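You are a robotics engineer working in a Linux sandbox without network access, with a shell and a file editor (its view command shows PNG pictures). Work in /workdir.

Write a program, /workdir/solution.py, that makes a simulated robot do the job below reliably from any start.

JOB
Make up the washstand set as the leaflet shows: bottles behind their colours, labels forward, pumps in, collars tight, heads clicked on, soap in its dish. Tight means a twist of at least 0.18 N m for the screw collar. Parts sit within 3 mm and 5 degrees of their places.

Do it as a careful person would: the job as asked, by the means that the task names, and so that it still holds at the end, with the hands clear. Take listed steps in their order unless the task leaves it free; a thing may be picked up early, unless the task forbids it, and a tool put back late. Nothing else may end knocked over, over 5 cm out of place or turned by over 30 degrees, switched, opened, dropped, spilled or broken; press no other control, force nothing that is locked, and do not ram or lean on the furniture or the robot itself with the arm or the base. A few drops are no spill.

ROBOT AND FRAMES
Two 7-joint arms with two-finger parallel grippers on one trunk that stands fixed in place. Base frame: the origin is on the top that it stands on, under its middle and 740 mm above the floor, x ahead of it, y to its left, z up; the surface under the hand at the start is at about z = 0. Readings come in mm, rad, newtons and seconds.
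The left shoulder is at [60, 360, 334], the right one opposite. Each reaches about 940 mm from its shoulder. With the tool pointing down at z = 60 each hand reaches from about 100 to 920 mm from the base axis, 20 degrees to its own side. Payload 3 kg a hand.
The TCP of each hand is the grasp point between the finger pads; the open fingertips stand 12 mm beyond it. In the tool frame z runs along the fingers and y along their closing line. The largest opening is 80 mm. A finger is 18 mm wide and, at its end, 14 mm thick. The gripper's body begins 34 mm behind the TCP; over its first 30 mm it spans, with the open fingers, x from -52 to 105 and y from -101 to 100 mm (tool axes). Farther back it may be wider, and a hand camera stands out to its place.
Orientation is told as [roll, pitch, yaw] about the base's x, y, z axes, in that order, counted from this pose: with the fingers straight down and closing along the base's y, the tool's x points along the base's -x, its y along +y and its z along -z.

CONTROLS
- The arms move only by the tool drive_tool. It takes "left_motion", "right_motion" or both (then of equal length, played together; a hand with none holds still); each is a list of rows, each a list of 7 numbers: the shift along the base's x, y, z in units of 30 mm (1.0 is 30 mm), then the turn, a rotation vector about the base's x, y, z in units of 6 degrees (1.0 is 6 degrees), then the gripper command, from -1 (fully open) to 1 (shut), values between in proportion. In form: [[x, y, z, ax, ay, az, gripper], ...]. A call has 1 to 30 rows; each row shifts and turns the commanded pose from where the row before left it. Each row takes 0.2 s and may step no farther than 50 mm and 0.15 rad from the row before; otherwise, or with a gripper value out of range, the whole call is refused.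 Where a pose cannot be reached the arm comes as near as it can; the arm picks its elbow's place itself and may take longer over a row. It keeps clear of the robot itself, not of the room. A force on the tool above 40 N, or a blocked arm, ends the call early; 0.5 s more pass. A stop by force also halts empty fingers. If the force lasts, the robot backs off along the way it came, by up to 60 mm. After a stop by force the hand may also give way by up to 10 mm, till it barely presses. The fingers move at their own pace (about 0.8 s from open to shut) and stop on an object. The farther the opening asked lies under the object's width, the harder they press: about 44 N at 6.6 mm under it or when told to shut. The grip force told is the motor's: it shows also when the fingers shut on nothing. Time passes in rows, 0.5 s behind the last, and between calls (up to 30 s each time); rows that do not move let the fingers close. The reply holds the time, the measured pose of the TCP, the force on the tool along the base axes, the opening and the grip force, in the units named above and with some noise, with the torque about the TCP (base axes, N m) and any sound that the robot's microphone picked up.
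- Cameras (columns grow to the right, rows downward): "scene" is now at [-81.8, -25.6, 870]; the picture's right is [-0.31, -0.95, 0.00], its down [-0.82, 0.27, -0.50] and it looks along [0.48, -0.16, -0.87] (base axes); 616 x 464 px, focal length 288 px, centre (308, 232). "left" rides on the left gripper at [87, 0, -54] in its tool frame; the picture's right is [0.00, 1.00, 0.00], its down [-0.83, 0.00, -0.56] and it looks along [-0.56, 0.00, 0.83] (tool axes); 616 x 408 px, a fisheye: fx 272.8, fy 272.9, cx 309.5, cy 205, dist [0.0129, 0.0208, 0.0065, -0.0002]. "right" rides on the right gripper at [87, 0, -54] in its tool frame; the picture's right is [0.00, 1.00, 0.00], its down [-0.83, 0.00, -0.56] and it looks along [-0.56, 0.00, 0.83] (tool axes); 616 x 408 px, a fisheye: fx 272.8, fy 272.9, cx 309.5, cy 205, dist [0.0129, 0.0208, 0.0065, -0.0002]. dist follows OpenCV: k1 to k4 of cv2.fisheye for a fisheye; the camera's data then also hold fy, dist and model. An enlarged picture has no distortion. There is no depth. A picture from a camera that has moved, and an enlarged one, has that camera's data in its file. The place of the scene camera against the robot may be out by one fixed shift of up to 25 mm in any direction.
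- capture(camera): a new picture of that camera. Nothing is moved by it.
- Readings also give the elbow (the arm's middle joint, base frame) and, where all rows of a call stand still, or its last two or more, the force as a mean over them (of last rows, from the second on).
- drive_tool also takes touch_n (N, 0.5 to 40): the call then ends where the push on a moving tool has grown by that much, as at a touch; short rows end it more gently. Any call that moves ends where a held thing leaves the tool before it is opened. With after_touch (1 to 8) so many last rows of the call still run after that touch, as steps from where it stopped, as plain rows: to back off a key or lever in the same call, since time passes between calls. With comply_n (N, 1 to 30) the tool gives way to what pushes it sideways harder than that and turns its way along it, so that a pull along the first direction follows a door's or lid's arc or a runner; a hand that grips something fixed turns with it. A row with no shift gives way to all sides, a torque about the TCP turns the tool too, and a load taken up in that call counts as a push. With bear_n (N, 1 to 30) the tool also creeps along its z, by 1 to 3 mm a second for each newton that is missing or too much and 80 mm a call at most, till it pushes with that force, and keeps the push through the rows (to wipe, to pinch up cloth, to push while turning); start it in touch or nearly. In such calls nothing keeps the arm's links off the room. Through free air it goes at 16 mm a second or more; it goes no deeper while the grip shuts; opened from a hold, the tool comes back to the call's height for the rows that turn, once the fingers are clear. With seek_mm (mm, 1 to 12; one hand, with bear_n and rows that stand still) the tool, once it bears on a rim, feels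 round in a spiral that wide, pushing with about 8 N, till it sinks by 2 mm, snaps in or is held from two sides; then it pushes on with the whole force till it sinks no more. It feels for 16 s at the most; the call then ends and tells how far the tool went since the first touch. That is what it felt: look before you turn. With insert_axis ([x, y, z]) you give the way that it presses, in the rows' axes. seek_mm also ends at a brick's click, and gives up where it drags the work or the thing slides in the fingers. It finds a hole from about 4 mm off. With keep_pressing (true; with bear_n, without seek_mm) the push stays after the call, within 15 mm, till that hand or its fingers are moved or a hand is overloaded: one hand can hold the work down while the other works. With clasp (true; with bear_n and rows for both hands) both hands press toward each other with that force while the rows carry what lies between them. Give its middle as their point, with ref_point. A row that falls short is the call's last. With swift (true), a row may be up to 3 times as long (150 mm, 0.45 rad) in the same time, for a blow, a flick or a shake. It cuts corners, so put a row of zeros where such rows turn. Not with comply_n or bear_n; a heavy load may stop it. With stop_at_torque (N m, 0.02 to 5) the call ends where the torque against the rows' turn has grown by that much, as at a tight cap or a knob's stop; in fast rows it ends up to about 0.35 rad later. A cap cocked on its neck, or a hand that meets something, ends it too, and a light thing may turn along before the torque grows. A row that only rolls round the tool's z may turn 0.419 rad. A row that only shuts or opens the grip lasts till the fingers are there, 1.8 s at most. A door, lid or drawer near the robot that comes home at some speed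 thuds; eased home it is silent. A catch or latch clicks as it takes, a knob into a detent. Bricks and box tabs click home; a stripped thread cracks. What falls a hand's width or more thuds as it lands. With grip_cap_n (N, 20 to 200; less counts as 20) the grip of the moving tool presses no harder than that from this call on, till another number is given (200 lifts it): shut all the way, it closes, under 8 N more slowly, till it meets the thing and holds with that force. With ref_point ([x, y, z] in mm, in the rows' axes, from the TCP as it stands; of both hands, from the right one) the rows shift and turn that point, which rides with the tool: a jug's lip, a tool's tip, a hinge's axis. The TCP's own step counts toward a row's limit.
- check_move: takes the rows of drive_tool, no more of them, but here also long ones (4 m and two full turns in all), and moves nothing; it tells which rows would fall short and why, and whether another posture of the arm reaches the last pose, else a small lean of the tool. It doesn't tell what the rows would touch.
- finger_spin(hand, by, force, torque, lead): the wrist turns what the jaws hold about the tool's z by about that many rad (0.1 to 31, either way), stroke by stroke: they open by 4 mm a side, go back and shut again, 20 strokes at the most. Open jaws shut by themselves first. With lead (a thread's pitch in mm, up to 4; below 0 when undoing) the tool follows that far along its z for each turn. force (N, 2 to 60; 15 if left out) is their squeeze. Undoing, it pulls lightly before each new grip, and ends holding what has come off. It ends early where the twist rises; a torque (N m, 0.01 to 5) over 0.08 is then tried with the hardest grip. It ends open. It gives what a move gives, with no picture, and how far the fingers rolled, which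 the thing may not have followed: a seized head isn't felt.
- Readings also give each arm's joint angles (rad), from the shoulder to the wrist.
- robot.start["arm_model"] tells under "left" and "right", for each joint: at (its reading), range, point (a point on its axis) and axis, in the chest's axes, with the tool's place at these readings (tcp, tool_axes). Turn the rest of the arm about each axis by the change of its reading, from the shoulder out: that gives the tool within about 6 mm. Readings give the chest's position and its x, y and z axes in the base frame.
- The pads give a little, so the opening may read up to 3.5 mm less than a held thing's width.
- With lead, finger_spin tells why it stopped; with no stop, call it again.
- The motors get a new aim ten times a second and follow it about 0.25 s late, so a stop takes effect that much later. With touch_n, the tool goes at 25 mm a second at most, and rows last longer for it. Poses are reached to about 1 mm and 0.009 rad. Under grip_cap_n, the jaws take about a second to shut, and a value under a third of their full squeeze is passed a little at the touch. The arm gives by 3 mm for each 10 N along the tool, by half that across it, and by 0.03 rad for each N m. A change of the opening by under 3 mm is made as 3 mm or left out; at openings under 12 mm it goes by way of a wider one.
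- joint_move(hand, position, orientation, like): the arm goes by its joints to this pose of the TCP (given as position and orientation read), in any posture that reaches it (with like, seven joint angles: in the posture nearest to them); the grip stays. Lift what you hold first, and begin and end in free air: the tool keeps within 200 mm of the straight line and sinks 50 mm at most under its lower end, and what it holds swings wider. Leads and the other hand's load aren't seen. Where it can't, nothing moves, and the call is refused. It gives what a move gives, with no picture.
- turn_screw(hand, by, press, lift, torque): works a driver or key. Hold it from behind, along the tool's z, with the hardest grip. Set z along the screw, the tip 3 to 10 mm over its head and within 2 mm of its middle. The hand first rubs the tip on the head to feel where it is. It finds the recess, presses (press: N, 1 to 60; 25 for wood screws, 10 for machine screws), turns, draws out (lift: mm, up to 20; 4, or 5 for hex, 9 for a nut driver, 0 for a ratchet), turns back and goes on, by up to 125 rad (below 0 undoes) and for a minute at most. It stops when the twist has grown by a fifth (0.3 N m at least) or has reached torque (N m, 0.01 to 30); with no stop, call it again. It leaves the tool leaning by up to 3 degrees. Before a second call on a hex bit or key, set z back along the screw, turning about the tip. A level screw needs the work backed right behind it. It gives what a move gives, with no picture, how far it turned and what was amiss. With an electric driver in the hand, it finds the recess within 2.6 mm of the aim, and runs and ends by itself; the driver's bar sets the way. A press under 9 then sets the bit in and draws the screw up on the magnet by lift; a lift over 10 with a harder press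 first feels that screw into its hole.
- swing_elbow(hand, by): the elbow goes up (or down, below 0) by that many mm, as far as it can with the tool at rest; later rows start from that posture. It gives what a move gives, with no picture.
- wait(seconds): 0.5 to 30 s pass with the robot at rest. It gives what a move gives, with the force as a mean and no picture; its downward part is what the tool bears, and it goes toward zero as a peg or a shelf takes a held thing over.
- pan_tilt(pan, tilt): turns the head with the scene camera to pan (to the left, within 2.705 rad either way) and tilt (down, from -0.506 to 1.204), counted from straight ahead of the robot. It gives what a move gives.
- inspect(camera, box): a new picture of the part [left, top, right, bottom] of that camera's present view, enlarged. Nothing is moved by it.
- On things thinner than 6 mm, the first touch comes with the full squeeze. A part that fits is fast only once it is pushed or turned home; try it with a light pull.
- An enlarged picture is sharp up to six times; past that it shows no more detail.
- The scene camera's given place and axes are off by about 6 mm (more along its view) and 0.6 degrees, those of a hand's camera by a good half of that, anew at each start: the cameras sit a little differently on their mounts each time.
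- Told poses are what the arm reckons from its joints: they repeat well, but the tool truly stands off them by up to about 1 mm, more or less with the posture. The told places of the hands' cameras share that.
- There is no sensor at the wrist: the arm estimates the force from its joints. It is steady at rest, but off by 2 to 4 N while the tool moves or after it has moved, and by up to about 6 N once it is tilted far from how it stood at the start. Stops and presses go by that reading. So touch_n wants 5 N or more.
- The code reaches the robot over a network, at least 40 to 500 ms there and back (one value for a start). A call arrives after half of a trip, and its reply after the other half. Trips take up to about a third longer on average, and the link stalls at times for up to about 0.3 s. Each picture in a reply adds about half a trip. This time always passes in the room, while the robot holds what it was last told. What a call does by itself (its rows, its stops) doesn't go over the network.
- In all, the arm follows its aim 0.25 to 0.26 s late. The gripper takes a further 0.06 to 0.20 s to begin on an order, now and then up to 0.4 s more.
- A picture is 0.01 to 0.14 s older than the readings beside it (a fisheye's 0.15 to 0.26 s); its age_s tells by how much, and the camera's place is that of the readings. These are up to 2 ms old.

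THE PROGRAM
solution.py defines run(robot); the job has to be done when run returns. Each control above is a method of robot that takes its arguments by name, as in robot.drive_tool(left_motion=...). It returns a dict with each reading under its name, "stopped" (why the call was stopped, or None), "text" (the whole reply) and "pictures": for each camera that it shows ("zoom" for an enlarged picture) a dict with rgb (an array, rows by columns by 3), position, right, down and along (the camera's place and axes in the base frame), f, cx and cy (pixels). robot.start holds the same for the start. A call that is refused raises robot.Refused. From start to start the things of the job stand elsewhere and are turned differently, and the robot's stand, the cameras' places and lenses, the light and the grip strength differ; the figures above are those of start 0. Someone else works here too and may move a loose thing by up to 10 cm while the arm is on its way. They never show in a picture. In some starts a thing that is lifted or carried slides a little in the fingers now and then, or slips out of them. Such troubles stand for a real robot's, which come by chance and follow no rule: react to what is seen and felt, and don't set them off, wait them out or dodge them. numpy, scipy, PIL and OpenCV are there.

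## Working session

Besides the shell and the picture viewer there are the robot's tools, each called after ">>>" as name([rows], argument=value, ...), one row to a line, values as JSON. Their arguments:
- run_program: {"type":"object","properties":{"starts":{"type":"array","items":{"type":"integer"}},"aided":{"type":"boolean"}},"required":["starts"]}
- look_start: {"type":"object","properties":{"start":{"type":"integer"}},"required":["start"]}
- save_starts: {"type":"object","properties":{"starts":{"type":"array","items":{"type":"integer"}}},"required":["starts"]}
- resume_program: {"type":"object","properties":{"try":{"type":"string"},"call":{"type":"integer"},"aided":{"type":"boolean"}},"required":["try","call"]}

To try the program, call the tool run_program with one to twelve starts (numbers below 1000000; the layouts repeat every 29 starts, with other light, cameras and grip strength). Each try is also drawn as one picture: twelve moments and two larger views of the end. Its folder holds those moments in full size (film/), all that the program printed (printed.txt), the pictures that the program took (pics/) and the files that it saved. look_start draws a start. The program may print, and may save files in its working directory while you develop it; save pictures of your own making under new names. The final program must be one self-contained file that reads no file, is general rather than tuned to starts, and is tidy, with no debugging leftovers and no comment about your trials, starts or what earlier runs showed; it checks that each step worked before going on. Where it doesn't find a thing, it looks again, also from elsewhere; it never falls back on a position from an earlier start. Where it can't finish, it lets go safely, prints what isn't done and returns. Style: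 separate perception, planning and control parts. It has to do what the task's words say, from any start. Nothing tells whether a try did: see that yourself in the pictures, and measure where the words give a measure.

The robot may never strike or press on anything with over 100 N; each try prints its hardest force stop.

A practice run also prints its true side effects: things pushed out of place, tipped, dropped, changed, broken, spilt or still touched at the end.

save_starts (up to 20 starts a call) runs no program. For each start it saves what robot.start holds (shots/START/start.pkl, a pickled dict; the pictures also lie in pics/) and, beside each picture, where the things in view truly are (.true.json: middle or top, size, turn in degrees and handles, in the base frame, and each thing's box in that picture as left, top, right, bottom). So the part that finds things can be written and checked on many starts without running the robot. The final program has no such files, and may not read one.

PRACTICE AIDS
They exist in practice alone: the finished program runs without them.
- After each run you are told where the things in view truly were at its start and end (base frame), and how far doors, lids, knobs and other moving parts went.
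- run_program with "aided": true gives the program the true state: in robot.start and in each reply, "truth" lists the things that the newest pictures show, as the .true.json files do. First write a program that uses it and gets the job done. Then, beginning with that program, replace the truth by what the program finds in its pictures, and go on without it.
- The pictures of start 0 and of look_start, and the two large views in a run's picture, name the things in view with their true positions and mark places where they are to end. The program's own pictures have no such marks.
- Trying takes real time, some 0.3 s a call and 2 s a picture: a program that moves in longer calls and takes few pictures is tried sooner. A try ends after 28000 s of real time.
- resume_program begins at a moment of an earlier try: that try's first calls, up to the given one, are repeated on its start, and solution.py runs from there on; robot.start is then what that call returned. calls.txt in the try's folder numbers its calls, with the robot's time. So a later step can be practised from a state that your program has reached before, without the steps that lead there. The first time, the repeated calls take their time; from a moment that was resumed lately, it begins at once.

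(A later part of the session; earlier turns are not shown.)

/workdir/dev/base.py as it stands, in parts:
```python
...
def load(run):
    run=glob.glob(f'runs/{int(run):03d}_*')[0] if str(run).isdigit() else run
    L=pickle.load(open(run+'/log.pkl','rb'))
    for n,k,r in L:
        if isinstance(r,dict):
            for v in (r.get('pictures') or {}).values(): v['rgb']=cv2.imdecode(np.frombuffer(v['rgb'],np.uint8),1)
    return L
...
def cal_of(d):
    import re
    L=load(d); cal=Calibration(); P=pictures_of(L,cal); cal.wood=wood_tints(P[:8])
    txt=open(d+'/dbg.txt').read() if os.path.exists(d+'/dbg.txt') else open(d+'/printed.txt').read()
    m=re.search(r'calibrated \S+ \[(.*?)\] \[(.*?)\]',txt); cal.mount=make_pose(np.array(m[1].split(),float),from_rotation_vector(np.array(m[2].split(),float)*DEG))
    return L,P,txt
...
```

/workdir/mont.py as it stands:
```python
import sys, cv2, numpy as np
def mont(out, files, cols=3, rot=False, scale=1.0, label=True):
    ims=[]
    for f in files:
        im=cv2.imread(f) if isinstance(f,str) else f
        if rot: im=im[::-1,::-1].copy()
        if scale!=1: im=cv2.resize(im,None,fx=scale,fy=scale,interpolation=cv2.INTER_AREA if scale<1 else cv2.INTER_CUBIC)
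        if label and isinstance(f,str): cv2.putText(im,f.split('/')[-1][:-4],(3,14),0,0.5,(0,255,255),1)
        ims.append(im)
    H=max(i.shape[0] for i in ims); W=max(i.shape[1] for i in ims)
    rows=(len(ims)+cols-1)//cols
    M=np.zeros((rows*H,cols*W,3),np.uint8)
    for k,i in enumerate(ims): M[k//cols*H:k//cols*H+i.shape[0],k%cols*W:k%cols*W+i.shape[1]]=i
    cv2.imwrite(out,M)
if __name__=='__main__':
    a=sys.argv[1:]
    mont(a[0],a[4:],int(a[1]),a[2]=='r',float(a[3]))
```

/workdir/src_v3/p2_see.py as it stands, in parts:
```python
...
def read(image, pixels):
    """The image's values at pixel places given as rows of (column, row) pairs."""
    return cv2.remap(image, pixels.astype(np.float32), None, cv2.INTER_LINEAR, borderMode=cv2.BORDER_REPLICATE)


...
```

>>> run_program(starts=[29,30,31,33,34,35,37,39,41,43], aided=true)

```text
start 29: the program ran to its end; ended at 1290 s after 644 calls; force stops 0; side effects: none; picture: runs/029_start29/film.png
truly, at the start (base frame, mm): cement caddy middle [432.0, -274.0, 18.0], turned 50.0 degrees; yellow pump bottle middle [255.0, 68.0, 57.0], turned 28.0 degrees; pump insert middle [614.0, -295.0, 89.0], turned -46.0 degrees; green pump bottle middle [140.0, 29.0, 57.0], turned -28.0 degrees; pump insert middle [656.0, -338.0, 89.0], turned -46.0 degrees; purple pump bottle middle [329.0, -16.0, 57.0], turned -161.0 degrees; pump insert middle [698.0, -381.0, 89.0], turned -46.0 degrees; pink soap cake middle [115.0, -130.0, 12.0], turned 127.0 degrees; screw collar middle [402.0, -482.0, 9.0], turned -61.0 degrees; pump head middle [535.0, -356.0, 20.0], turned 24.0 degrees; screw collar middle [458.0, -516.0, 9.0], turned -18.0 degrees; pump head middle [583.0, -405.0, 20.0],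 turned 138.0 degrees; screw collar middle [487.0, -596.0, 9.0], turned -19.0 degrees; pump head middle [629.0, -447.0, 20.0], turned 138.0 degrees; washstand set leaflet middle [560.0, 8.0, 133.0], turned -51.0 degrees; peg board middle [575.0, -414.0, 8.0], turned -42.0 degrees
truly, at the end (base frame, mm): cement caddy middle [432.0, -274.0, 18.0], turned 50.0 degrees; yellow pump bottle middle [353.0, -313.0, 69.0], turned 49.0 degrees; pump insert middle [405.0, -253.0, 89.0], turned 114.0 degrees; green pump bottle middle [405.0, -252.0, 69.0], turned 49.0 degrees; pump insert middle [457.0, -190.0, 89.0], turned -93.0 degrees; purple pump bottle middle [456.0, -190.0, 69.0], turned 49.0 degrees; pump insert middle [353.0, -312.0, 89.0], turned -41.0 degrees; pink soap cake middle [465.0, -303.0, 24.0], turned -130.0 degrees; screw collar middle [353.0, -313.0, 121.0], turned 4.0 degrees; pump head middle [466.0, -197.0, 159.0], turned 53.0 degrees; screw collar middle [456.0, -190.0, 121.0], turned 129.0 degrees; pump head middle [414.0, -260.0, 159.0], turned 49.0 degrees; screw collar middle [405.0, -252.0, 121.0], turned -128.0 degrees; pump head middle [362.0, -320.0, 159.0], turned 50.0 degrees; pump stand middle [656.0, -338.0, 62.0], turned -46.0 degrees; peg board middle [575.0, -414.0, 8.0], turned -42.0 degrees
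Mishap: the collar has left the fingers.
Mishap: the collar is not where it was.
Mishap: the soap has left the fingers.
The washstand set is made up.
calls 644 pictures 106 cpu 107

start 30: the program ran to its end; ended at 1620 s after 936 calls; force stops 1, the hardest at 43 N; side effects: none; picture: runs/029_start30/film.png
truly, at the start (base frame, mm): cement caddy middle [378.0, -187.0, 18.0], turned 27.0 degrees; yellow pump bottle middle [247.0, 101.0, 57.0], turned -62.0 degrees; pump insert middle [612.0, -267.0, 89.0], turned -35.0 degrees; green pump bottle middle [156.0, -37.0, 57.0], turned -53.0 degrees; pump insert middle [661.0, -301.0, 89.0], turned -35.0 degrees; purple pump bottle middle [189.0, -136.0, 57.0], turned -20.0 degrees; pump insert middle [710.0, -336.0, 89.0], turned -35.0 degrees; pink soap cake middle [320.0, 25.0, 12.0], turned 50.0 degrees; screw collar middle [313.0, -449.0, 9.0], turned -108.0 degrees; pump head middle [528.0, -325.0, 20.0], turned 131.0 degrees; screw collar middle [392.0, -540.0, 9.0], turned -61.0 degrees; pump head middle [569.0, -371.0, 20.0], turned 131.0 degrees; screw collar middle [539.0, -556.0, 9.0], turned -19.0 degrees; pump head middle [610.0, -418.0, 20.0], turned 131.0 degrees; washstand set leaflet middle [590.0, 36.0, 133.0], turned -41.0 degrees; peg board middle [560.0, -379.0, 8.0], turned -49.0 degrees
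truly, at the end (base frame, mm): cement caddy middle [379.0, -187.0, 18.0], turned 27.0 degrees; yellow pump bottle middle [291.0, -192.0, 69.0], turned 27.0 degrees; pump insert middle [363.0, -155.0, 89.0], turned 105.0 degrees; green pump bottle middle [363.0, -156.0, 69.0], turned 27.0 degrees; pump insert middle [434.0, -119.0, 89.0], turned -118.0 degrees; purple pump bottle middle [433.0, -119.0, 69.0], turned 27.0 degrees; pump insert middle [291.0, -192.0, 89.0], turned -73.0 degrees; pink soap cake middle [320.0, 25.0, 12.0], turned 50.0 degrees; screw collar middle [433.0, -119.0, 121.0], turned 104.0 degrees; pump head middle [461.0, 2.0, 12.0], turned -114.0 degrees; screw collar middle [291.0, -192.0, 121.0], turned -104.0 degrees; pump head middle [296.0, -203.0, 159.0], turned 29.0 degrees; screw collar middle [363.0, -156.0, 121.0], turned 41.0 degrees; pump head middle [368.0, -165.0, 159.0], turned 27.0 degrees; washstand set leaflet middle [590.0, 36.0, 133.0], turned -41.0 degrees; pump stand middle [661.0, -301.0, 62.0], turned -35.0 degrees
Mishap: the collar has left the fingers.
Mishap: the head has left the fingers.
Mishap: no black head was found.
Mishap: no black head was found.
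Mishap: no black head was found.
Mishap: the head is not seen in its place.
Mishap: a part cannot be gripped where it is.
Mishap: a part cannot be gripped where it is.
Mishap: a part cannot be gripped where it is.
Mishap: a part cannot be gripped where it is.
Mishap: a part cannot be gripped where it is.
Mishap: no black head was found.
Mishap: a part cannot be gripped where it is.
Mishap: a part cannot be gripped where it is.
Mishap: a part cannot be gripped where it is.
Mishap: no black head was found.
Not done: head (purple), soap
calls 936 pictures 222 cpu 149

start 31: the program ran to its end; ended at 1644 s after 851 calls; force stops 0; side effects: none; picture: runs/029_start31/film.png
truly, at the start (base frame, mm): cement caddy middle [397.0, -240.0, 18.0], turned -176.0 degrees; yellow pump bottle middle [214.0, 63.0, 57.0], turned -174.0 degrees; pump insert middle [647.0, -322.0, 89.0], turned -51.0 degrees; green pump bottle middle [101.0, -58.0, 57.0], turned 8.0 degrees; pump insert middle [685.0, -368.0, 89.0], turned -51.0 degrees; purple pump bottle middle [357.0, 0.0, 57.0], turned -139.0 degrees; pump insert middle [723.0, -414.0, 89.0], turned -51.0 degrees; pink soap cake middle [170.0, -133.0, 12.0], turned -139.0 degrees; screw collar middle [331.0, -430.0, 9.0], turned -67.0 degrees; pump head middle [551.0, -377.0, 20.0], turned 135.0 degrees; screw collar middle [523.0, -485.0, 9.0], turned -28.0 degrees; pump head middle [595.0, -421.0, 20.0], turned 135.0 degrees; screw collar middle [426.0, -549.0, 9.0], turned -28.0 degrees; pump head middle [639.0, -464.0, 20.0], turned 135.0 degrees; washstand set leaflet middle [607.0, 13.0, 133.0], turned -42.0 degrees; peg board middle [587.0, -429.0, 8.0], turned -45.0 degrees
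truly, at the end (base frame, mm): cement caddy middle [397.0, -240.0, 18.0], turned -176.0 degrees; yellow pump bottle middle [479.0, -269.0, 69.0], turned -177.0 degrees; pump insert middle [479.0, -269.0, 89.0], turned 96.0 degrees; green pump bottle middle [400.0, -274.0, 69.0], turned -176.0 degrees; pump insert middle [319.0, -280.0, 89.0], turned 124.0 degrees; purple pump bottle middle [319.0, -281.0, 69.0], turned -176.0 degrees; pump insert middle [401.0, -275.0, 89.0], turned -171.0 degrees; pink soap cake middle [393.0, -196.0, 24.0], turned -176.0 degrees; screw collar middle [400.0, -274.0, 121.0], turned 107.0 degrees; pump head middle [478.0, -257.0, 159.0], turned -176.0 degrees; screw collar middle [319.0, -281.0, 121.0], turned -174.0 degrees; pump head middle [400.0, -263.0, 159.0], turned -176.0 degrees; screw collar middle [479.0, -269.0, 121.0], turned -67.0 degrees; pump head middle [318.0, -269.0, 159.0], turned -176.0 degrees; washstand set leaflet middle [607.0, 13.0, 133.0], turned -42.0 degrees; peg board middle [587.0, -429.0, 8.0], turned -45.0 degrees
Mishap: the caddy is not where it seemed to be.
Mishap: the pump has left the fingers.
Mishap: a part cannot be gripped where it is.
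Mishap: a part cannot be gripped where it is.
Mishap: no pale pump was found.
Mishap: no pale pump was found.
Mishap: the collar has left the fingers.
The washstand set is made up.
calls 851 pictures 176 cpu 136

start 33: the program ran to its end; ended at 1382 s after 739 calls; force stops 0; side effects: none; picture: runs/029_start33/film.png
truly, at the start (base frame, mm): cement caddy middle [440.0, -195.0, 18.0], turned 178.0 degrees; yellow pump bottle middle [279.0, 30.0, 57.0], turned 137.0 degrees; pump insert middle [648.0, -320.0, 89.0], turned -57.0 degrees; green pump bottle middle [118.0, 23.0, 57.0], turned -15.0 degrees; pump insert middle [681.0, -371.0, 89.0], turned -57.0 degrees; purple pump bottle middle [207.0, -147.0, 57.0], turned 176.0 degrees; pump insert middle [714.0, -421.0, 89.0], turned -57.0 degrees; pink soap cake middle [321.0, -388.0, 12.0], turned 165.0 degrees; screw collar middle [444.0, -477.0, 9.0], turned -42.0 degrees; pump head middle [556.0, -424.0, 20.0], turned 166.0 degrees; screw collar middle [354.0, -480.0, 9.0], turned -43.0 degrees; pump head middle [599.0, -471.0, 20.0], turned -84.0 degrees; screw collar middle [503.0, -526.0, 9.0], turned -84.0 degrees; pump head middle [647.0, -507.0, 20.0], turned 132.0 degrees; washstand set leaflet middle [594.0, 47.0, 133.0], turned -45.0 degrees; pump stand middle [681.0, -371.0, 62.0], turned -57.0 degrees
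truly, at the end (base frame, mm): cement caddy middle [441.0, -195.0, 18.0], turned 178.0 degrees; yellow pump bottle middle [519.0, -233.0, 69.0], turned 178.0 degrees; pump insert middle [519.0, -233.0, 89.0], turned -35.0 degrees; green pump bottle middle [440.0, -229.0, 69.0], turned 178.0 degrees; pump insert middle [441.0, -230.0, 89.0], turned 89.0 degrees; purple pump bottle middle [359.0, -228.0, 69.0], turned 178.0 degrees; pump insert middle [360.0, -228.0, 89.0], turned 44.0 degrees; pink soap cake middle [442.0, -151.0, 24.0], turned -2.0 degrees; screw collar middle [359.0, -228.0, 121.0], turned 120.0 degrees; pump head middle [360.0, -216.0, 159.0], turned 177.0 degrees; screw collar middle [440.0, -229.0, 121.0], turned 30.0 degrees; pump head middle [441.0, -218.0, 159.0], turned 178.0 degrees; screw collar middle [519.0, -233.0, 121.0], turned 145.0 degrees; pump head middle [519.0, -222.0, 159.0], turned 178.0 degrees; washstand set leaflet middle [594.0, 47.0, 133.0], turned -45.0 degrees; pump stand middle [681.0, -371.0, 62.0], turned -57.0 degrees
Mishap: the collar has left the fingers.
Mishap: the collar is not where it was.
Mishap: the head has left the fingers.
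Mishap: the head does not go into its place.
The washstand set is made up.
calls 739 pictures 120 cpu 105

start 34: the program ran to its end; ended at 1235 s after 641 calls; force stops 0; side effects: none; picture: runs/029_start34/film.png
truly, at the start (base frame, mm): cement caddy middle [383.0, -258.0, 18.0], turned 128.0 degrees; yellow pump bottle middle [162.0, -81.0, 57.0], turned -35.0 degrees; pump insert middle [639.0, -345.0, 89.0], turned -36.0 degrees; green pump bottle middle [100.0, -158.0, 57.0], turned -37.0 degrees; pump insert middle [687.0, -381.0, 89.0], turned -36.0 degrees; purple pump bottle middle [275.0, -95.0, 57.0], turned -54.0 degrees; pump insert middle [735.0, -417.0, 89.0], turned -36.0 degrees; pink soap cake middle [362.0, 103.0, 12.0], turned -155.0 degrees; screw collar middle [374.0, -486.0, 9.0], turned -25.0 degrees; pump head middle [572.0, -390.0, 20.0], turned 40.0 degrees; screw collar middle [498.0, -458.0, 9.0], turned 91.0 degrees; pump head middle [603.0, -454.0, 20.0], turned -134.0 degrees; screw collar middle [482.0, -569.0, 9.0], turned -14.0 degrees; pump head middle [654.0, -490.0, 20.0], turned 129.0 degrees; washstand set leaflet middle [609.0, -36.0, 133.0], turned -44.0 degrees; peg board middle [606.0, -449.0, 8.0], turned -51.0 degrees
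truly, at the end (base frame, mm): cement caddy middle [383.0, -257.0, 18.0], turned 128.0 degrees; yellow pump bottle middle [405.0, -343.0, 69.0], turned 127.0 degrees; pump insert middle [404.0, -342.0, 89.0], turned 126.0 degrees; green pump bottle middle [355.0, -279.0, 69.0], turned 127.0 degrees; pump insert middle [306.0, -216.0, 89.0], turned 155.0 degrees; purple pump bottle middle [306.0, -216.0, 69.0], turned 126.0 degrees; pump insert middle [355.0, -279.0, 89.0], turned -53.0 degrees; pink soap cake middle [418.0, -230.0, 24.0], turned -52.0 degrees; screw collar middle [306.0, -216.0, 121.0], turned 88.0 degrees; pump head middle [364.0, -272.0, 159.0], turned 128.0 degrees; screw collar middle [355.0, -279.0, 121.0], turned 37.0 degrees; pump head middle [414.0, -335.0, 159.0], turned 129.0 degrees; screw collar middle [405.0, -343.0, 121.0], turned -142.0 degrees; pump head middle [315.0, -208.0, 159.0], turned 129.0 degrees; washstand set leaflet middle [610.0, -36.0, 133.0], turned -44.0 degrees; pump stand middle [687.0, -381.0, 62.0], turned -36.0 degrees
Mishap: the purple bottle has left the fingers.
Mishap: the soap has left the fingers.
The washstand set is made up.
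calls 641 pictures 102 cpu 79

start 35: the program ran to its end; ended at 1515 s after 768 calls; force stops 0; side effects: none; picture: runs/029_start35/film.png
truly, at the start (base frame, mm): cement caddy middle [366.0, -91.0, 18.0], turned -33.0 degrees; yellow pump bottle middle [243.0, 93.0, 57.0], turned 62.0 degrees; pump insert middle [570.0, -198.0, 89.0], turned -16.0 degrees; green pump bottle middle [75.0, 140.0, 57.0], turned -41.0 degrees; pump insert middle [627.0, -215.0, 89.0], turned -16.0 degrees; purple pump bottle middle [79.0, -70.0, 57.0], turned -57.0 degrees; pump insert middle [685.0, -231.0, 89.0], turned -16.0 degrees; pink soap cake middle [250.0, -175.0, 12.0], turned 130.0 degrees; screw collar middle [323.0, -281.0, 9.0], turned -73.0 degrees; pump head middle [497.0, -319.0, 20.0], turned 122.0 degrees; screw collar middle [385.0, -317.0, 9.0], turned -17.0 degrees; pump head middle [529.0, -372.0, 20.0], turned 122.0 degrees; screw collar middle [412.0, -504.0, 9.0], turned -46.0 degrees; pump head middle [562.0, -424.0, 20.0], turned 122.0 degrees; peg board middle [519.0, -378.0, 8.0], turned -58.0 degrees; washstand set leaflet middle [485.0, 135.0, 133.0], turned -48.0 degrees
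truly, at the end (base frame, mm): cement caddy middle [366.0, -91.0, 18.0], turned -33.0 degrees; yellow pump bottle middle [318.0, -18.0, 69.0], turned -31.0 degrees; pump insert middle [385.0, -62.0, 89.0], turned -50.0 degrees; green pump bottle middle [385.0, -62.0, 69.0], turned -34.0 degrees; pump insert middle [452.0, -104.0, 89.0], turned 63.0 degrees; purple pump bottle middle [453.0, -105.0, 69.0], turned -33.0 degrees; pump insert middle [318.0, -18.0, 89.0], turned 76.0 degrees; pink soap cake middle [342.0, -129.0, 24.0], turned 147.0 degrees; screw collar middle [453.0, -105.0, 121.0], turned 121.0 degrees; pump head middle [379.0, -72.0, 159.0], turned -33.0 degrees; screw collar middle [318.0, -18.0, 121.0], turned 132.0 degrees; pump head middle [446.0, -114.0, 159.0], turned -33.0 degrees; screw collar middle [385.0, -62.0, 121.0], turned -2.0 degrees; pump head middle [311.0, -28.0, 159.0], turned -33.0 degrees; washstand set leaflet middle [485.0, 135.0, 133.0], turned -48.0 degrees; pump stand middle [627.0, -215.0, 62.0], turned -16.0 degrees
Mishap: the pump has left the fingers.
Mishap: the soap has left the fingers.
Mishap: the soap is not where it was.
Mishap: the soap is not where it was.
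Mishap: the soap is not where it was.
Mishap: a spout does not point to the front.
The washstand set is made up.
calls 768 pictures 147 cpu 265

start 37: the program ran to its end; ended at 1953 s after 930 calls; force stops 0; side effects: none; picture: runs/029_start37/film.png
truly, at the start (base frame, mm): cement caddy middle [399.0, -265.0, 18.0], turned 134.0 degrees; yellow pump bottle middle [165.0, 41.0, 57.0], turned -137.0 degrees; pump insert middle [642.0, -301.0, 89.0], turned -51.0 degrees; green pump bottle middle [189.0, -133.0, 57.0], turned 73.0 degrees; pump insert middle [680.0, -348.0, 89.0], turned -51.0 degrees; purple pump bottle middle [301.0, -38.0, 57.0], turned 81.0 degrees; pump insert middle [718.0, -394.0, 89.0], turned -51.0 degrees; pink soap cake middle [264.0, -430.0, 12.0], turned 133.0 degrees; screw collar middle [421.0, -468.0, 9.0], turned -28.0 degrees; pump head middle [556.0, -377.0, 20.0], turned 136.0 degrees; screw collar middle [475.0, -447.0, 9.0], turned -45.0 degrees; pump head middle [600.0, -420.0, 20.0], turned 136.0 degrees; screw collar middle [397.0, -523.0, 9.0], turned -52.0 degrees; pump head middle [560.0, -553.0, 12.0], turned -51.0 degrees; washstand set leaflet middle [519.0, 35.0, 133.0], turned -28.0 degrees; peg board middle [592.0, -428.0, 8.0], turned -44.0 degrees
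truly, at the end (base frame, mm): cement caddy middle [399.0, -264.0, 18.0], turned 134.0 degrees; yellow pump bottle middle [430.0, -346.0, 69.0], turned 133.0 degrees; pump insert middle [430.0, -346.0, 89.0], turned 104.0 degrees; green pump bottle middle [374.0, -289.0, 69.0], turned 134.0 degrees; pump insert middle [374.0, -288.0, 89.0], turned -44.0 degrees; purple pump bottle middle [318.0, -232.0, 69.0], turned 134.0 degrees; pump insert middle [318.0, -232.0, 89.0], turned 55.0 degrees; pink soap cake middle [264.0, -430.0, 12.0], turned 133.0 degrees; screw collar middle [430.0, -346.0, 121.0], turned 59.0 degrees; pump head middle [326.0, -223.0, 159.0], turned 134.0 degrees; screw collar middle [318.0, -232.0, 121.0], turned 154.0 degrees; pump head middle [383.0, -280.0, 159.0], turned 135.0 degrees; screw collar middle [374.0, -289.0, 121.0], turned -137.0 degrees; pump head middle [454.0, -539.0, 9.0], turned -90.0 degrees; peg board middle [592.0, -428.0, 8.0], turned -44.0 degrees; pump stand middle [680.0, -348.0, 62.0], turned -50.0 degrees
Mishap: the hand did not get down to the green bottle.
Mishap: the collar has left the fingers.
Mishap: the head has left the fingers.
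Mishap: no black head was found.
Mishap: no black head was found.
Mishap: no black head was found.
Mishap: no black head was found.
Mishap: no black head was found.
Mishap: the head is not where it was.
Mishap: no black head was found.
Mishap: no black head was found.
Mishap: the head does not sit well in its place.
Mishap: no black head was found.
Mishap: no black head was found.
Mishap: the head does not sit well in its place.
Mishap: the head is not where it was.
Not done: head (yellow), soap
calls 930 pictures 246 cpu 201

start 39: the program ran to its end; ended at 1461 s after 831 calls; force stops 3, the hardest at 43 N; side effects: none; picture: runs/029_start39/film.png
truly, at the start (base frame, mm): cement caddy middle [416.0, -190.0, 18.0], turned 118.0 degrees; yellow pump bottle middle [225.0, 85.0, 57.0], turned -67.0 degrees; pump insert middle [623.0, -310.0, 89.0], turned -37.0 degrees; green pump bottle middle [118.0, -81.0, 57.0], turned -42.0 degrees; pump insert middle [671.0, -347.0, 89.0], turned -37.0 degrees; purple pump bottle middle [237.0, -108.0, 57.0], turned -58.0 degrees; pump insert middle [719.0, -383.0, 89.0], turned -37.0 degrees; pink soap cake middle [299.0, -308.0, 12.0], turned 86.0 degrees; screw collar middle [295.0, -435.0, 9.0], turned -83.0 degrees; pump head middle [525.0, -365.0, 20.0], turned 140.0 degrees; screw collar middle [486.0, -523.0, 9.0], turned -66.0 degrees; pump head middle [573.0, -405.0, 20.0], turned 140.0 degrees; screw collar middle [440.0, -578.0, 9.0], turned -27.0 degrees; pump head middle [637.0, -453.0, 20.0], turned 143.0 degrees; washstand set leaflet middle [502.0, 90.0, 133.0], turned -48.0 degrees; peg board middle [566.0, -414.0, 8.0], turned -40.0 degrees
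truly, at the end (base frame, mm): cement caddy middle [416.0, -190.0, 18.0], turned 118.0 degrees; yellow pump bottle middle [424.0, -276.0, 69.0], turned 117.0 degrees; pump insert middle [424.0, -277.0, 89.0], turned 133.0 degrees; green pump bottle middle [385.0, -207.0, 69.0], turned 118.0 degrees; pump insert middle [349.0, -135.0, 89.0], turned 32.0 degrees; purple pump bottle middle [348.0, -135.0, 69.0], turned 118.0 degrees; pump insert middle [385.0, -207.0, 89.0], turned -73.0 degrees; pink soap cake middle [457.0, -169.0, 24.0], turned 118.0 degrees; screw collar middle [424.0, -276.0, 121.0], turned 144.0 degrees; pump head middle [359.0, -130.0, 159.0], turned 118.0 degrees; screw collar middle [385.0, -207.0, 121.0], turned 102.0 degrees; pump head middle [395.0, -201.0, 159.0], turned 118.0 degrees; screw collar middle [348.0, -135.0, 121.0], turned -120.0 degrees; pump head middle [434.0, -272.0, 159.0], turned 118.0 degrees; washstand set leaflet middle [502.0, 90.0, 133.0], turned -48.0 degrees; pump stand middle [671.0, -347.0, 62.0], turned -37.0 degrees
Mishap: the collar is not where it was.
Mishap: the move was stopped: stopped in row 5 (right hand): the held thing left the tool; the commanded pose is now the measured one.
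Mishap: the head has left the fingers.
Mishap: the head is not seen in its place.
Mishap: no black head was found.
Mishap: the soap has left the fingers.
The washstand set is made up.
calls 831 pictures 157 cpu 149

start 41: the program ran to its end; ended at 663 s after 402 calls; force stops 0; side effects: none; picture: runs/029_start41/film.png
truly, at the start (base frame, mm): cement caddy middle [329.0, -250.0, 18.0], turned 73.0 degrees; yellow pump bottle middle [425.0, 106.0, 57.0], turned -9.0 degrees; pump insert middle [437.0, -500.0, 89.0], turned -90.0 degrees; green pump bottle middle [258.0, 64.0, 57.0], turned -119.0 degrees; pump insert middle [438.0, -560.0, 89.0], turned -90.0 degrees; purple pump bottle middle [350.0, -51.0, 57.0], turned 82.0 degrees; pump insert middle [438.0, -620.0, 89.0], turned -90.0 degrees; pink soap cake middle [17.0, -166.0, 12.0], turned 89.0 degrees; screw collar middle [173.0, -395.0, 9.0], turned -105.0 degrees; pump head middle [305.0, -505.0, 20.0], turned 88.0 degrees; screw collar middle [144.0, -521.0, 9.0], turned -95.0 degrees; pump head middle [302.0, -567.0, 20.0], turned 88.0 degrees; screw collar middle [62.0, -604.0, 9.0], turned -83.0 degrees; pump head middle [300.0, -629.0, 20.0], turned 88.0 degrees; washstand set leaflet middle [599.0, -185.0, 133.0], turned -94.0 degrees
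truly, at the end (base frame, mm): cement caddy middle [329.0, -250.0, 18.0], turned 73.0 degrees; yellow pump bottle middle [472.0, -163.0, 34.0], turned -152.0 degrees; pump insert middle [437.0, -500.0, 89.0], turned -90.0 degrees; green pump bottle middle [258.0, 64.0, 57.0], turned -119.0 degrees; pump insert middle [438.0, -560.0, 89.0], turned -90.0 degrees; purple pump bottle middle [350.0, -51.0, 57.0], turned 82.0 degrees; pump insert middle [438.0, -620.0, 89.0], turned -90.0 degrees; pink soap cake middle [17.0, -166.0, 12.0], turned 89.0 degrees; screw collar middle [184.0, -73.0, 9.0], turned -39.0 degrees; pump head middle [305.0, -505.0, 20.0], turned 88.0 degrees; screw collar middle [144.0, -521.0, 9.0], turned -95.0 degrees; pump head middle [302.0, -567.0, 20.0], turned 88.0 degrees; screw collar middle [62.0, -604.0, 9.0], turned -83.0 degrees; pump head middle [300.0, -629.0, 20.0], turned 88.0 degrees; washstand set leaflet middle [600.0, -185.0, 133.0], turned -94.0 degrees; pump stand middle [438.0, -560.0, 62.0], turned -90.0 degrees
Mishap: the yellow bottle has left the fingers.
Mishap: no yellow bottle was found.
Mishap: no yellow bottle was found.
Mishap: no yellow bottle was found.
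Mishap: no yellow bottle was found.
Mishap: no yellow bottle was found.
Mishap: no yellow bottle was found.
Mishap: no yellow bottle was found.
Mishap: no yellow bottle was found.
Mishap: no yellow bottle was found.
Mishap: no yellow bottle was found.
Mishap: no yellow bottle was found.
Mishap: no yellow bottle was found.
Mishap: no yellow bottle was found.
Mishap: no yellow bottle was found.
Mishap: no yellow bottle was found.
Not done: bottle (yellow), pump (yellow), collar (yellow), head (yellow), bottle (green), pump (green), collar (green), head (green), bottle (purple), pump (purple), collar (purple), head (purple), soap
calls 402 pictures 159 cpu 95

start 43: the program ran to its end; ended at 1095 s after 683 calls; force stops 0; side effects: none; picture: runs/029_start43/film.png
truly, at the start (base frame, mm): cement caddy middle [375.0, -245.0, 18.0], turned -6.0 degrees; yellow pump bottle middle [183.0, 31.0, 57.0], turned -164.0 degrees; pump insert middle [601.0, -318.0, 89.0], turned -45.0 degrees; green pump bottle middle [123.0, -125.0, 57.0], turned -148.0 degrees; pump insert middle [644.0, -360.0, 89.0], turned -45.0 degrees; purple pump bottle middle [280.0, -67.0, 57.0], turned -67.0 degrees; pump insert middle [686.0, -403.0, 89.0], turned -45.0 degrees; pink soap cake middle [288.0, 103.0, 12.0], turned 84.0 degrees; screw collar middle [315.0, -450.0, 9.0], turned -63.0 degrees; pump head middle [534.0, -367.0, 20.0], turned 133.0 degrees; screw collar middle [480.0, -524.0, 9.0], turned -136.0 degrees; pump head middle [584.0, -418.0, 20.0], turned -177.0 degrees; screw collar middle [638.0, -555.0, 9.0], turned -39.0 degrees; pump head middle [619.0, -458.0, 20.0], turned 133.0 degrees; washstand set leaflet middle [613.0, -49.0,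 133.0], turned -59.0 degrees; peg board middle [568.0, -420.0, 8.0], turned -47.0 degrees
truly, at the end (base frame, mm): cement caddy middle [375.0, -245.0, 18.0], turned -6.0 degrees; yellow pump bottle middle [299.0, -202.0, 69.0], turned -6.0 degrees; pump insert middle [379.0, -211.0, 90.0], turned 130.0 degrees; green pump bottle middle [379.0, -211.0, 69.0], turned -6.0 degrees; pump insert middle [360.0, -45.0, 70.0], turned -136.0 degrees; purple pump bottle middle [458.0, -218.0, 69.0], turned -6.0 degrees; pump insert middle [299.0, -203.0, 90.0], turned -66.0 degrees; pink soap cake middle [288.0, 103.0, 12.0], turned 84.0 degrees; screw collar middle [315.0, -450.0, 9.0], turned -63.0 degrees; pump head middle [534.0, -367.0, 20.0], turned 133.0 degrees; screw collar middle [480.0, -524.0, 9.0], turned -136.0 degrees; pump head middle [584.0, -418.0, 20.0], turned -177.0 degrees; screw collar middle [638.0, -555.0, 9.0], turned -39.0 degrees; pump head middle [619.0, -458.0, 20.0], turned 133.0 degrees; washstand set leaflet middle [613.0, -49.0, 133.0], turned -59.0 degrees; pump stand middle [643.0, -361.0, 62.0], turned -45.0 degrees
Mishap: the pump has left the fingers.
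Mishap: no pale pump was found.
Mishap: no pale pump was found.
Mishap: no pale pump was found.
Mishap: no pale pump was found.
Mishap: no pale pump was found.
Mishap: no pale pump was found.
Mishap: no pale pump was found.
Mishap: no pale pump was found.
Mishap: no pale pump was found.
Mishap: no pale pump was found.
Mishap: no pale pump was found.
Mishap: no pale pump was found.
Mishap: no pale pump was found.
Mishap: no pale pump was found.
Mishap: no pale pump was found.
Not done: collar (yellow), head (yellow), collar (green), head (green), pump (purple), collar (purple), head (purple), soap
calls 683 pictures 248 cpu 119
```

```bash
cd /workdir && for s in 30 37; do echo "=== $s"; awk '/DROP head/{f=1} f' runs/029_start$s/dbg.txt | grep -v "scene:\|caddy again" | cut -c1-190 | head -34; done
```

```text
=== 30
[438] DROP head (np.float64(424.0), np.float64(-392.0), 0) 138
[440] TROUBLE the head has left the fingers
[466] spot black 0 [ 492. -456.   17.] head 0.72 0.72 1.0 180 |err [0.1 1.9 1.1] yaw 0.6 tilt 180.0/180
[466] == head cost 6.0 lean 10 t 913.9  
[470] take head score 0.95 sharp 0.95 seen 1.0 moved 3.6 |err [ 0.3  0.5 -0.1] yaw -0.1 tilt 0.0/0
[473] width 24.8 25.4 29.0
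[479] held head score 0.9 sharp 1.0 seen 0.63 slip [1.03 0.95 0.38] 1.4 |err [ 0.4  0.8 -0. ] yaw -0.9 tilt 0.8/0
[479] host pump score 0.93 sharp 1.0 seen 0.44 moved [-0.68  1.15 -0.01] |err [0.6 1.7 1.3] tilt 0.2/0
[481] touch at 7.0
[492] drive_tool: heard: snap
[492] PUSH SNAP cmd [ -2.2  -3.1 -22. ] moved [ 0.1  0.2 -9.7] F [2.8, -0.9, 32.9] head z 159.0 tilt 1 lean 10
[493] drive_tool: stopped in row 2 (right hand): the force on the tool passed its limit at 43 N (the readings are from after the stop); the commanded pose is now the measured one
[496] check head score 0.94 sharp 0.98 seen 1.0 shift [-0.34 -0.4  -0.37] tilt 0.7 spin 1.4 |err [0.5 0.4 0.5] yaw -0.4 tilt 0.7/1
[496] == head cost 2.7 lean 0 t 957.9  
[501] take head score 0.93 sharp 0.97 seen 1.0 moved 3.8 |err [-0.3  0.7  0.2] yaw -0.0 tilt 0.0/0
[505] width 24.8 25.4 29.3
[511] held head score 0.94 sharp 1.0 seen 0.73 slip [0.7  0.15 0.14] 0.8 |err [0.1 1.2 0.2] yaw -0.2 tilt 0.9/0
[511] host pump score 0.69 sharp 0.92 seen 0.31 moved [ 0.06 -0.31  0.  ] |err [0.6 1.3 1.2] tilt 0.5/0
[513] touch at 6.6
[524] drive_tool: heard: snap
[524] PUSH SNAP cmd [ -1.2  -2.3 -22. ] moved [ 0.4 -0.3 -8.4] F [-3.9, 1.9, 33.5] head z 160.0 tilt 2 lean 1
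[525] PUSH - cmd [ -1.6  -2.  -24. ] moved [ 0.2 -0.4 -9.4] F [-0.7, 0.3, 34.7] head z 159.0 tilt 2 lean 1
[529] check head score 0.94 sharp 0.99 seen 1.0 shift [-0.01 -0.25 -0.15] tilt 1.5 spin -0.2 |err [0.3 0.9 0.8] yaw 0.0 tilt 1.5/2
[529] == head cost 83.8 lean 150 t 1006.9 DETOUR 
[534] take head score 0.91 sharp 0.91 seen 1.0 moved 7.6 |err [ 1.7 -3.   1.8] yaw -0.1 tilt 180.0/180
[537] width 24.5 25.4 24.0
[542] held head score 0.9 sharp 0.93 seen 0.72 slip [-0.35 -1.47  2.67] 0.3 |err [0.5 0.3 1.5] yaw 0.1 tilt 89.9/90
[543] aside head [ 504.   -440.     36.83] 90
[545] touch at 1.0
[552] spot black 0 [ 504.01 -422.     17.  ] head 0.02 0.03 1.0 0 |err [26.2 39.   4. ] yaw -87.6 tilt 0.0/180
[552] TROUBLE no black head was found
[572] spot black 0 [ 468. -492.   17.] head 0.89 0.94 1.0 180 |err [ 1.1  0.4 -1.1] yaw 0.0 tilt 180.0/180
[572] == head cost 86.3 lean 150 t 1078.5 DETOUR 
[575] take head score 0.75 sharp 0.67 seen 1.0 moved 3.0 |err [-0.7 -0.3 -2.3] yaw -0.2 tilt 179.9/180
=== 37
[450] DROP head (np.float64(536.0), np.float64(-504.0), 0) 156
[452] TROUBLE the head has left the fingers
[476] spot black 0 [ 340. -264.   17.] collar 0.52 0.66 0.47 0 |err [ 20.7 -31.  -78.9] tilt 0.0/0
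[481] spot black 0 [ 404. -560.   17.] head 0.84 0.85 1.0 93 |err [0.2 1.1 0.2] yaw 1.9 tilt 92.8/93
[481] == head cost 4.8 lean 10 t 1082.4  
[485] take head score 0.94 sharp 0.97 seen 1.0 moved 2.7 |err [-0.8  0.7  0.8] yaw -0.1 tilt 0.0/0
[488] width 24.6 25.4 28.7
[494] held head score 0.99 sharp 1.0 seen 0.73 slip [0.37 0.42 1.  ] 0.8 |err [-0.6 -0.1  0.7] yaw 0.0 tilt 0.6/0
[494] host pump score 0.45 sharp 0.55 seen 0.29 moved [-1.34 -1.43 -0.  ] |err [-2.8 -1.6  1.8] tilt 3.4/0
[494] host collar score 0.76 sharp 0.9 seen 0.69 moved [ 0.3  -0.36  0.  ] |err [-0.3  0.8  0.6] tilt 1.0/0
[497] touch at 11.8
[499] touch at 11.8
[501] touch at 6.9
[511] drive_tool: heard: snap
[511] PUSH SNAP cmd [ -3.4  -2.5 -20. ] moved [ 0.5  0.3 -7.6] F [1.0, 0.3, 30.9] head z 158.0 tilt 3 lean 9
[516] check head score 0.9 sharp 0.98 seen 1.0 shift [-2.27 -2.37 -0.11] tilt 1.5 spin -0.4 |err [-0.6 -0.1  0.8] yaw -0.2 tilt 1.5/2
[516] == head cost 2.8 lean 0 t 1143.9  
[521] take head score 0.94 sharp 0.98 seen 1.0 moved 3.0 |err [-0.5  0.6  0.5] yaw -0.2 tilt 0.0/0
[524] width 24.6 25.4 28.6
[529] held head score 0.89 sharp 0.97 seen 0.71 slip [ 0.88 -0.07  0.82] 0.7 |err [-0.6 -0.4  0.4] yaw -0.0 tilt 0.2/0
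[529] host pump score 0.91 sharp 1.0 seen 0.31 moved [-1.   -0.49 -0.01] |err [-0.5  0.3  1.3] tilt 0.5/0
[531] touch at 7.6
[537] drive_tool: heard: snap
[537] PUSH SNAP cmd [ -0.7  -0.9 -12. ] moved [ 0.  -0.6 -7.4] F [-0.1, 0.8, 12.3] head z 159.0 tilt 0 lean 0
[542] check head score 0.9 sharp 0.99 seen 1.0 shift [-0.03  0.25  0.09] tilt 0.2 spin 0.2 |err [-1.1  0.1  0.8] yaw -0.6 tilt 0.2/0
[542] == head cost 35.0 lean 63 t 1187.1 DETOUR 
[551] take head score 0.83 sharp 0.9 seen 1.0 moved 2.4 |err [0.6 0.4 0.1] yaw 1.5 tilt 93.2/93
[556] width 46.5 49.0 25.2
[564] held head score 0.96 sharp 0.97 seen 0.8 slip [-1.24 -0.36 -0.3 ] 2.4 |err [0.3 0.8 0.4] yaw 0.6 tilt 13.0/15
[565] aside head [ 472.   -536.      2.04] 15
[567] touch at 0.5
[573] spot black 0 [ 464. -540.   17.] head 0.63 0.61 1.0 0 |err [-3.5 -1.3  8.3] yaw -2.0 tilt 0.0/28
[573] TROUBLE no black head was found
[589] spot black 0 [ 460. -540.   17.] head 0.74 0.69 1.0 0 |err [-4.3  0.7  4.1] yaw -8.8 tilt 0.0/28
```

```bash
cd /workdir && for s in 41 43; do echo "=== $s"; awk '/DROP/{f=1} f' runs/029_start$s/dbg.txt | grep -v "scene:\|caddy again" | cut -c1-190 | head -12; done; cat tmp/b1.py
```

```text
=== 41
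[112] DROP yellow bottle (np.float64(440.0), np.float64(-72.0), 0) 114
[115] TROUBLE the yellow bottle has left the fingers
[133] spot yellow 0 [ 440. -148.   60.] bottle 0.5 0.52 0.98 83 |err [ 1.6 -0.6 -7.9] yaw 24.7 tilt 83.2/90
[135] spot yellow 0 [ 308. -328.   60.] bottle 0.34 0.5 1.0 0 |err [-192.2 -165.3   42.5] yaw -135.9 tilt 0.0/90
[135] TROUBLE no yellow bottle was found
[155] spot yellow 0 [ 440. -148.   60.] bottle 0.45 0.47 0.98 83 |err [ 1.8 -0.8 -7.9] yaw 24.1 tilt 82.9/90
[157] spot yellow 0 [ 308. -328.   60.] bottle 0.35 0.54 1.0 0 |err [-192.6 -167.    38.9] yaw -138.7 tilt 0.0/90
[157] TROUBLE no yellow bottle was found
[172] spot yellow 0 [ 440. -148.   60.] bottle 0.47 0.5 0.98 85 |err [ 2.1 -0.7 -7.9] yaw 18.9 tilt 85.2/90
[174] spot yellow 0 [ 308. -324.   60.] bottle 0.34 0.53 1.0 0 |err [-193.4 -162.    38.3] yaw -139.0 tilt 0.0/90
[174] TROUBLE no yellow bottle was found
[189] spot yellow 0 [ 440. -148.   60.] bottle 0.46 0.46 0.98 83 |err [ 1.7 -0.5 -7.9] yaw 20.7 tilt 83.4/90
=== 43
[152] DROP pump (np.float64(360.0), np.float64(-40.0), 0) 236
[154] TROUBLE the pump has left the fingers
[175] pumps [0.96, 0.16, 1.0]
[180] spot pale 0 [ 72. 276.  17.] pump 0.33 0.41 0.31 85 |err [-357.9  319.4  -60.8] tilt 84.9/0
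[182] spot pale 0 [432.  68.  17.] pump 0.49 0.47 0.41 86 |err [108.5 168.2 -61. ] tilt 85.9/0
[184] spot pale 0 [ 540. -112.   17.] pump 0.34 0.44 1.0 87 |err [-51.5 189.  -79.6] tilt 87.3/0
[186] spot pale 0 [508. -60.  17.] pump 0.31 0.39 1.0 87 |err [127.4  16.9 -60.9] tilt 86.9/0
[188] front yellow bottle 1.0
[188] front green bottle 0.981904923915863
[188] front purple bottle 1.0
[190] in seat pump 0.37 0.74 [-0.7  -0.87 -0.89]
[190] == pump cost 2.9 lean 10 t 343.5  
exec(open('dev/base.py').read())
import sys
d=sys.argv[1]; L,P,txt=cal_of(d)
ims=[]
for c in map(int,sys.argv[2:]):
    p=[p for p in P if p.call==c][0]
    im=p.rgb[...,::-1].copy(); im=cv2.resize(im,(480,int(480*im.shape[0]/im.shape[1])))
    cv2.putText(im,str(c),(5,20),0,0.7,(0,0,255),2); ims.append(im)
h=max(i.shape[0] for i in ims); ims=[np.pad(i,((0,h-i.shape[0]),(0,0),(0,0))) for i in ims]
while len(ims)%3: ims.append(0*ims[0])
cv2.imwrite('tmp/v.png',np.vstack([np.hstack(ims[i:i+3]) for i in range(0,len(ims),3)]))
```

```bash
cd /workdir && cat > tmp/b2.py <<'EOF'
"""b2.py run:call ... montage over several runs"""
exec(open('dev/base.py').read())
ims=[]; cache={}
for a in sys.argv[1:]:
    d,c=a.split(':')
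    if d not in cache: cache={d:cal_of(f'runs/{d}')}
    P=cache[d][1]; p=min(P,key=lambda p:abs(p.call-int(c))); im=p.rgb[...,::-1].copy(); im=cv2.resize(im,(400,int(400*im.shape[0]/im.shape[1])))
    cv2.putText(im,f'{d[4:]}:{p.call}',(5,20),0,0.6,(0,0,255),2); ims.append(im)
h=max(i.shape[0] for i in ims); ims=[np.pad(i,((0,h-i.shape[0]),(0,0),(0,0))) for i in ims]
while len(ims)%3: ims.append(0*ims[0])
cv2.imwrite('tmp/v.png',np.vstack([np.hstack(ims[i:i+3]) for i in range(0,len(ims),3)]))
EOF
python3 tmp/b2.py 029_start30:542 029_start30:552 029_start37:564 029_start37:573 029_start41:133 029_start43:175; python3 - <<'EOF'
exec(open('dev/base.py').read())
L=load('runs/029_start43')
for i in range(150,175):
    r=L[i][2]
    if isinstance(r,dict):
        for t in r.get('truth') or []:
            if 'insert' in t['name'] and t['centre'][0]<500: print(i,t['centre'],t['tilt'],t['foot_top_z']); break
EOF
awk '/\[575\]/{f=1} f' runs/029_start30/dbg.txt | grep -v "scene:\|caddy again" | cut -c1-170 | head -24
```

```text
150 [360.0, -45.0, 69.0] 0 [-1.0, 138.0]
151 [360.0, -45.0, 70.0] 0 [0.0, 139.0]
152 [360.0, -45.0, 70.0] 0 [0.0, 139.0]
153 [360.0, -45.0, 70.0] 0 [0.0, 139.0]
154 [360.0, -45.0, 70.0] 0 [0.0, 139.0]
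155 [360.0, -45.0, 70.0] 0 [0.0, 139.0]
156 [360.0, -45.0, 70.0] 0 [0.0, 139.0]
157 [360.0, -45.0, 70.0] 0 [0.0, 139.0]
158 [360.0, -45.0, 70.0] 0 [0.0, 139.0]
159 [360.0, -45.0, 70.0] 0 [0.0, 139.0]
160 [360.0, -45.0, 70.0] 0 [0.0, 139.0]
161 [360.0, -45.0, 70.0] 0 [0.0, 139.0]
162 [360.0, -45.0, 70.0] 0 [0.0, 139.0]
163 [360.0, -45.0, 70.0] 0 [0.0, 139.0]
164 [360.0, -45.0, 70.0] 0 [0.0, 139.0]
165 [360.0, -45.0, 70.0] 0 [0.0, 139.0]
166 [360.0, -45.0, 70.0] 0 [0.0, 139.0]
167 [360.0, -45.0, 70.0] 0 [0.0, 139.0]
168 [360.0, -45.0, 70.0] 0 [0.0, 139.0]
169 [360.0, -45.0, 70.0] 0 [0.0, 139.0]
170 [360.0, -45.0, 70.0] 0 [0.0, 139.0]
171 [360.0, -45.0, 70.0] 0 [0.0, 139.0]
172 [360.0, -45.0, 70.0] 0 [0.0, 139.0]
173 [360.0, -45.0, 70.0] 0 [0.0, 139.0]
174 [360.0, -45.0, 70.0] 0 [0.0, 139.0]
[575] take head score 0.75 sharp 0.67 seen 1.0 moved 3.0 |err [-0.7 -0.3 -2.3] yaw -0.2 tilt 179.9/180
[580] width 24.8 25.4 24.0
[586] held head score 0.92 sharp 0.92 seen 0.75 slip [-0.41  2.56  0.06] 1.4 |err [0.9 0.3 1.4] yaw 0.3 tilt 91.4/90
[587] aside head [ 488.   -504.     36.83] 90
[589] touch at 0.3
[595] spot black 0 [ 488. -486.   17.] head 0.17 0.3 0.91 0 |err [13.2  4.1  6.2] yaw 52.6 tilt 0.0/93
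[595] TROUBLE no black head was found
[613] spot black 0 [ 456. -532.   17.] head 0.85 0.85 1.0 94 |err [ 0.7 -0.3 -0.7] yaw 1.4 tilt 93.7/93
[613] == head cost 34.1 lean 64 t 1142.2 DETOUR 
[618] take head score 0.81 sharp 0.87 seen 1.0 moved 2.5 |err [ 0.9  0.4 -0.4] yaw 0.9 tilt 93.9/93
[623] width 46.5 49.0 25.5
[629] held head score 0.94 sharp 0.97 seen 0.83 slip [-0.06 -0.69  0.65] 1.7 |err [-0.1  0.9 -0.4] yaw 0.3 tilt 14.2/15
[631] aside head [ 472.   -536.      2.04] 15
[633] touch at -0.4
[639] spot black 0 [ 464. -528.   17.] head 0.62 0.6 1.0 0 |err [-1.5  4.1  8.3] yaw 0.5 tilt 0.0/28
[639] TROUBLE no black head was found
[660] spot black 0 [ 468. -528.   17.] head 0.87 0.77 1.0 0 |err [-0.5  2.1 -3.3] yaw 6.6 tilt 0.0/28
[660] == head cost 7.4 lean 0 t 1218.2  
[663] take head score 0.75 sharp 0.77 seen 1.0 moved 8.8 |err [ 4.5  0.5 -2.1] yaw 5.6 tilt 0.0/28
[666] width 25.4 25.4 28.8
[673] held head score 0.72 sharp 0.73 seen 0.79 slip [-0.17  5.38  5.52] 19.0 |err [-3.7  4.6 -1.7] yaw 5.3 tilt 18.8/29
[673] host pump score 1.0 sharp 1.0 seen 0.25 moved [-0.98  0.71  0.02] |err [-0.4  0.4  1. ] tilt 0.2/0
[675] held head score 0.73 sharp 0.74 seen 0.79 slip [0.27 0.02 0.28] 2.7 |err [-3.   3.1 -2.9] yaw -0.2 tilt 2.8/16
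[675] host pump score 0.0 sharp 0.0 seen 0.0 moved [0. 0. 0.] |err [-0.4  0.4  1. ] tilt 0.2/0
```

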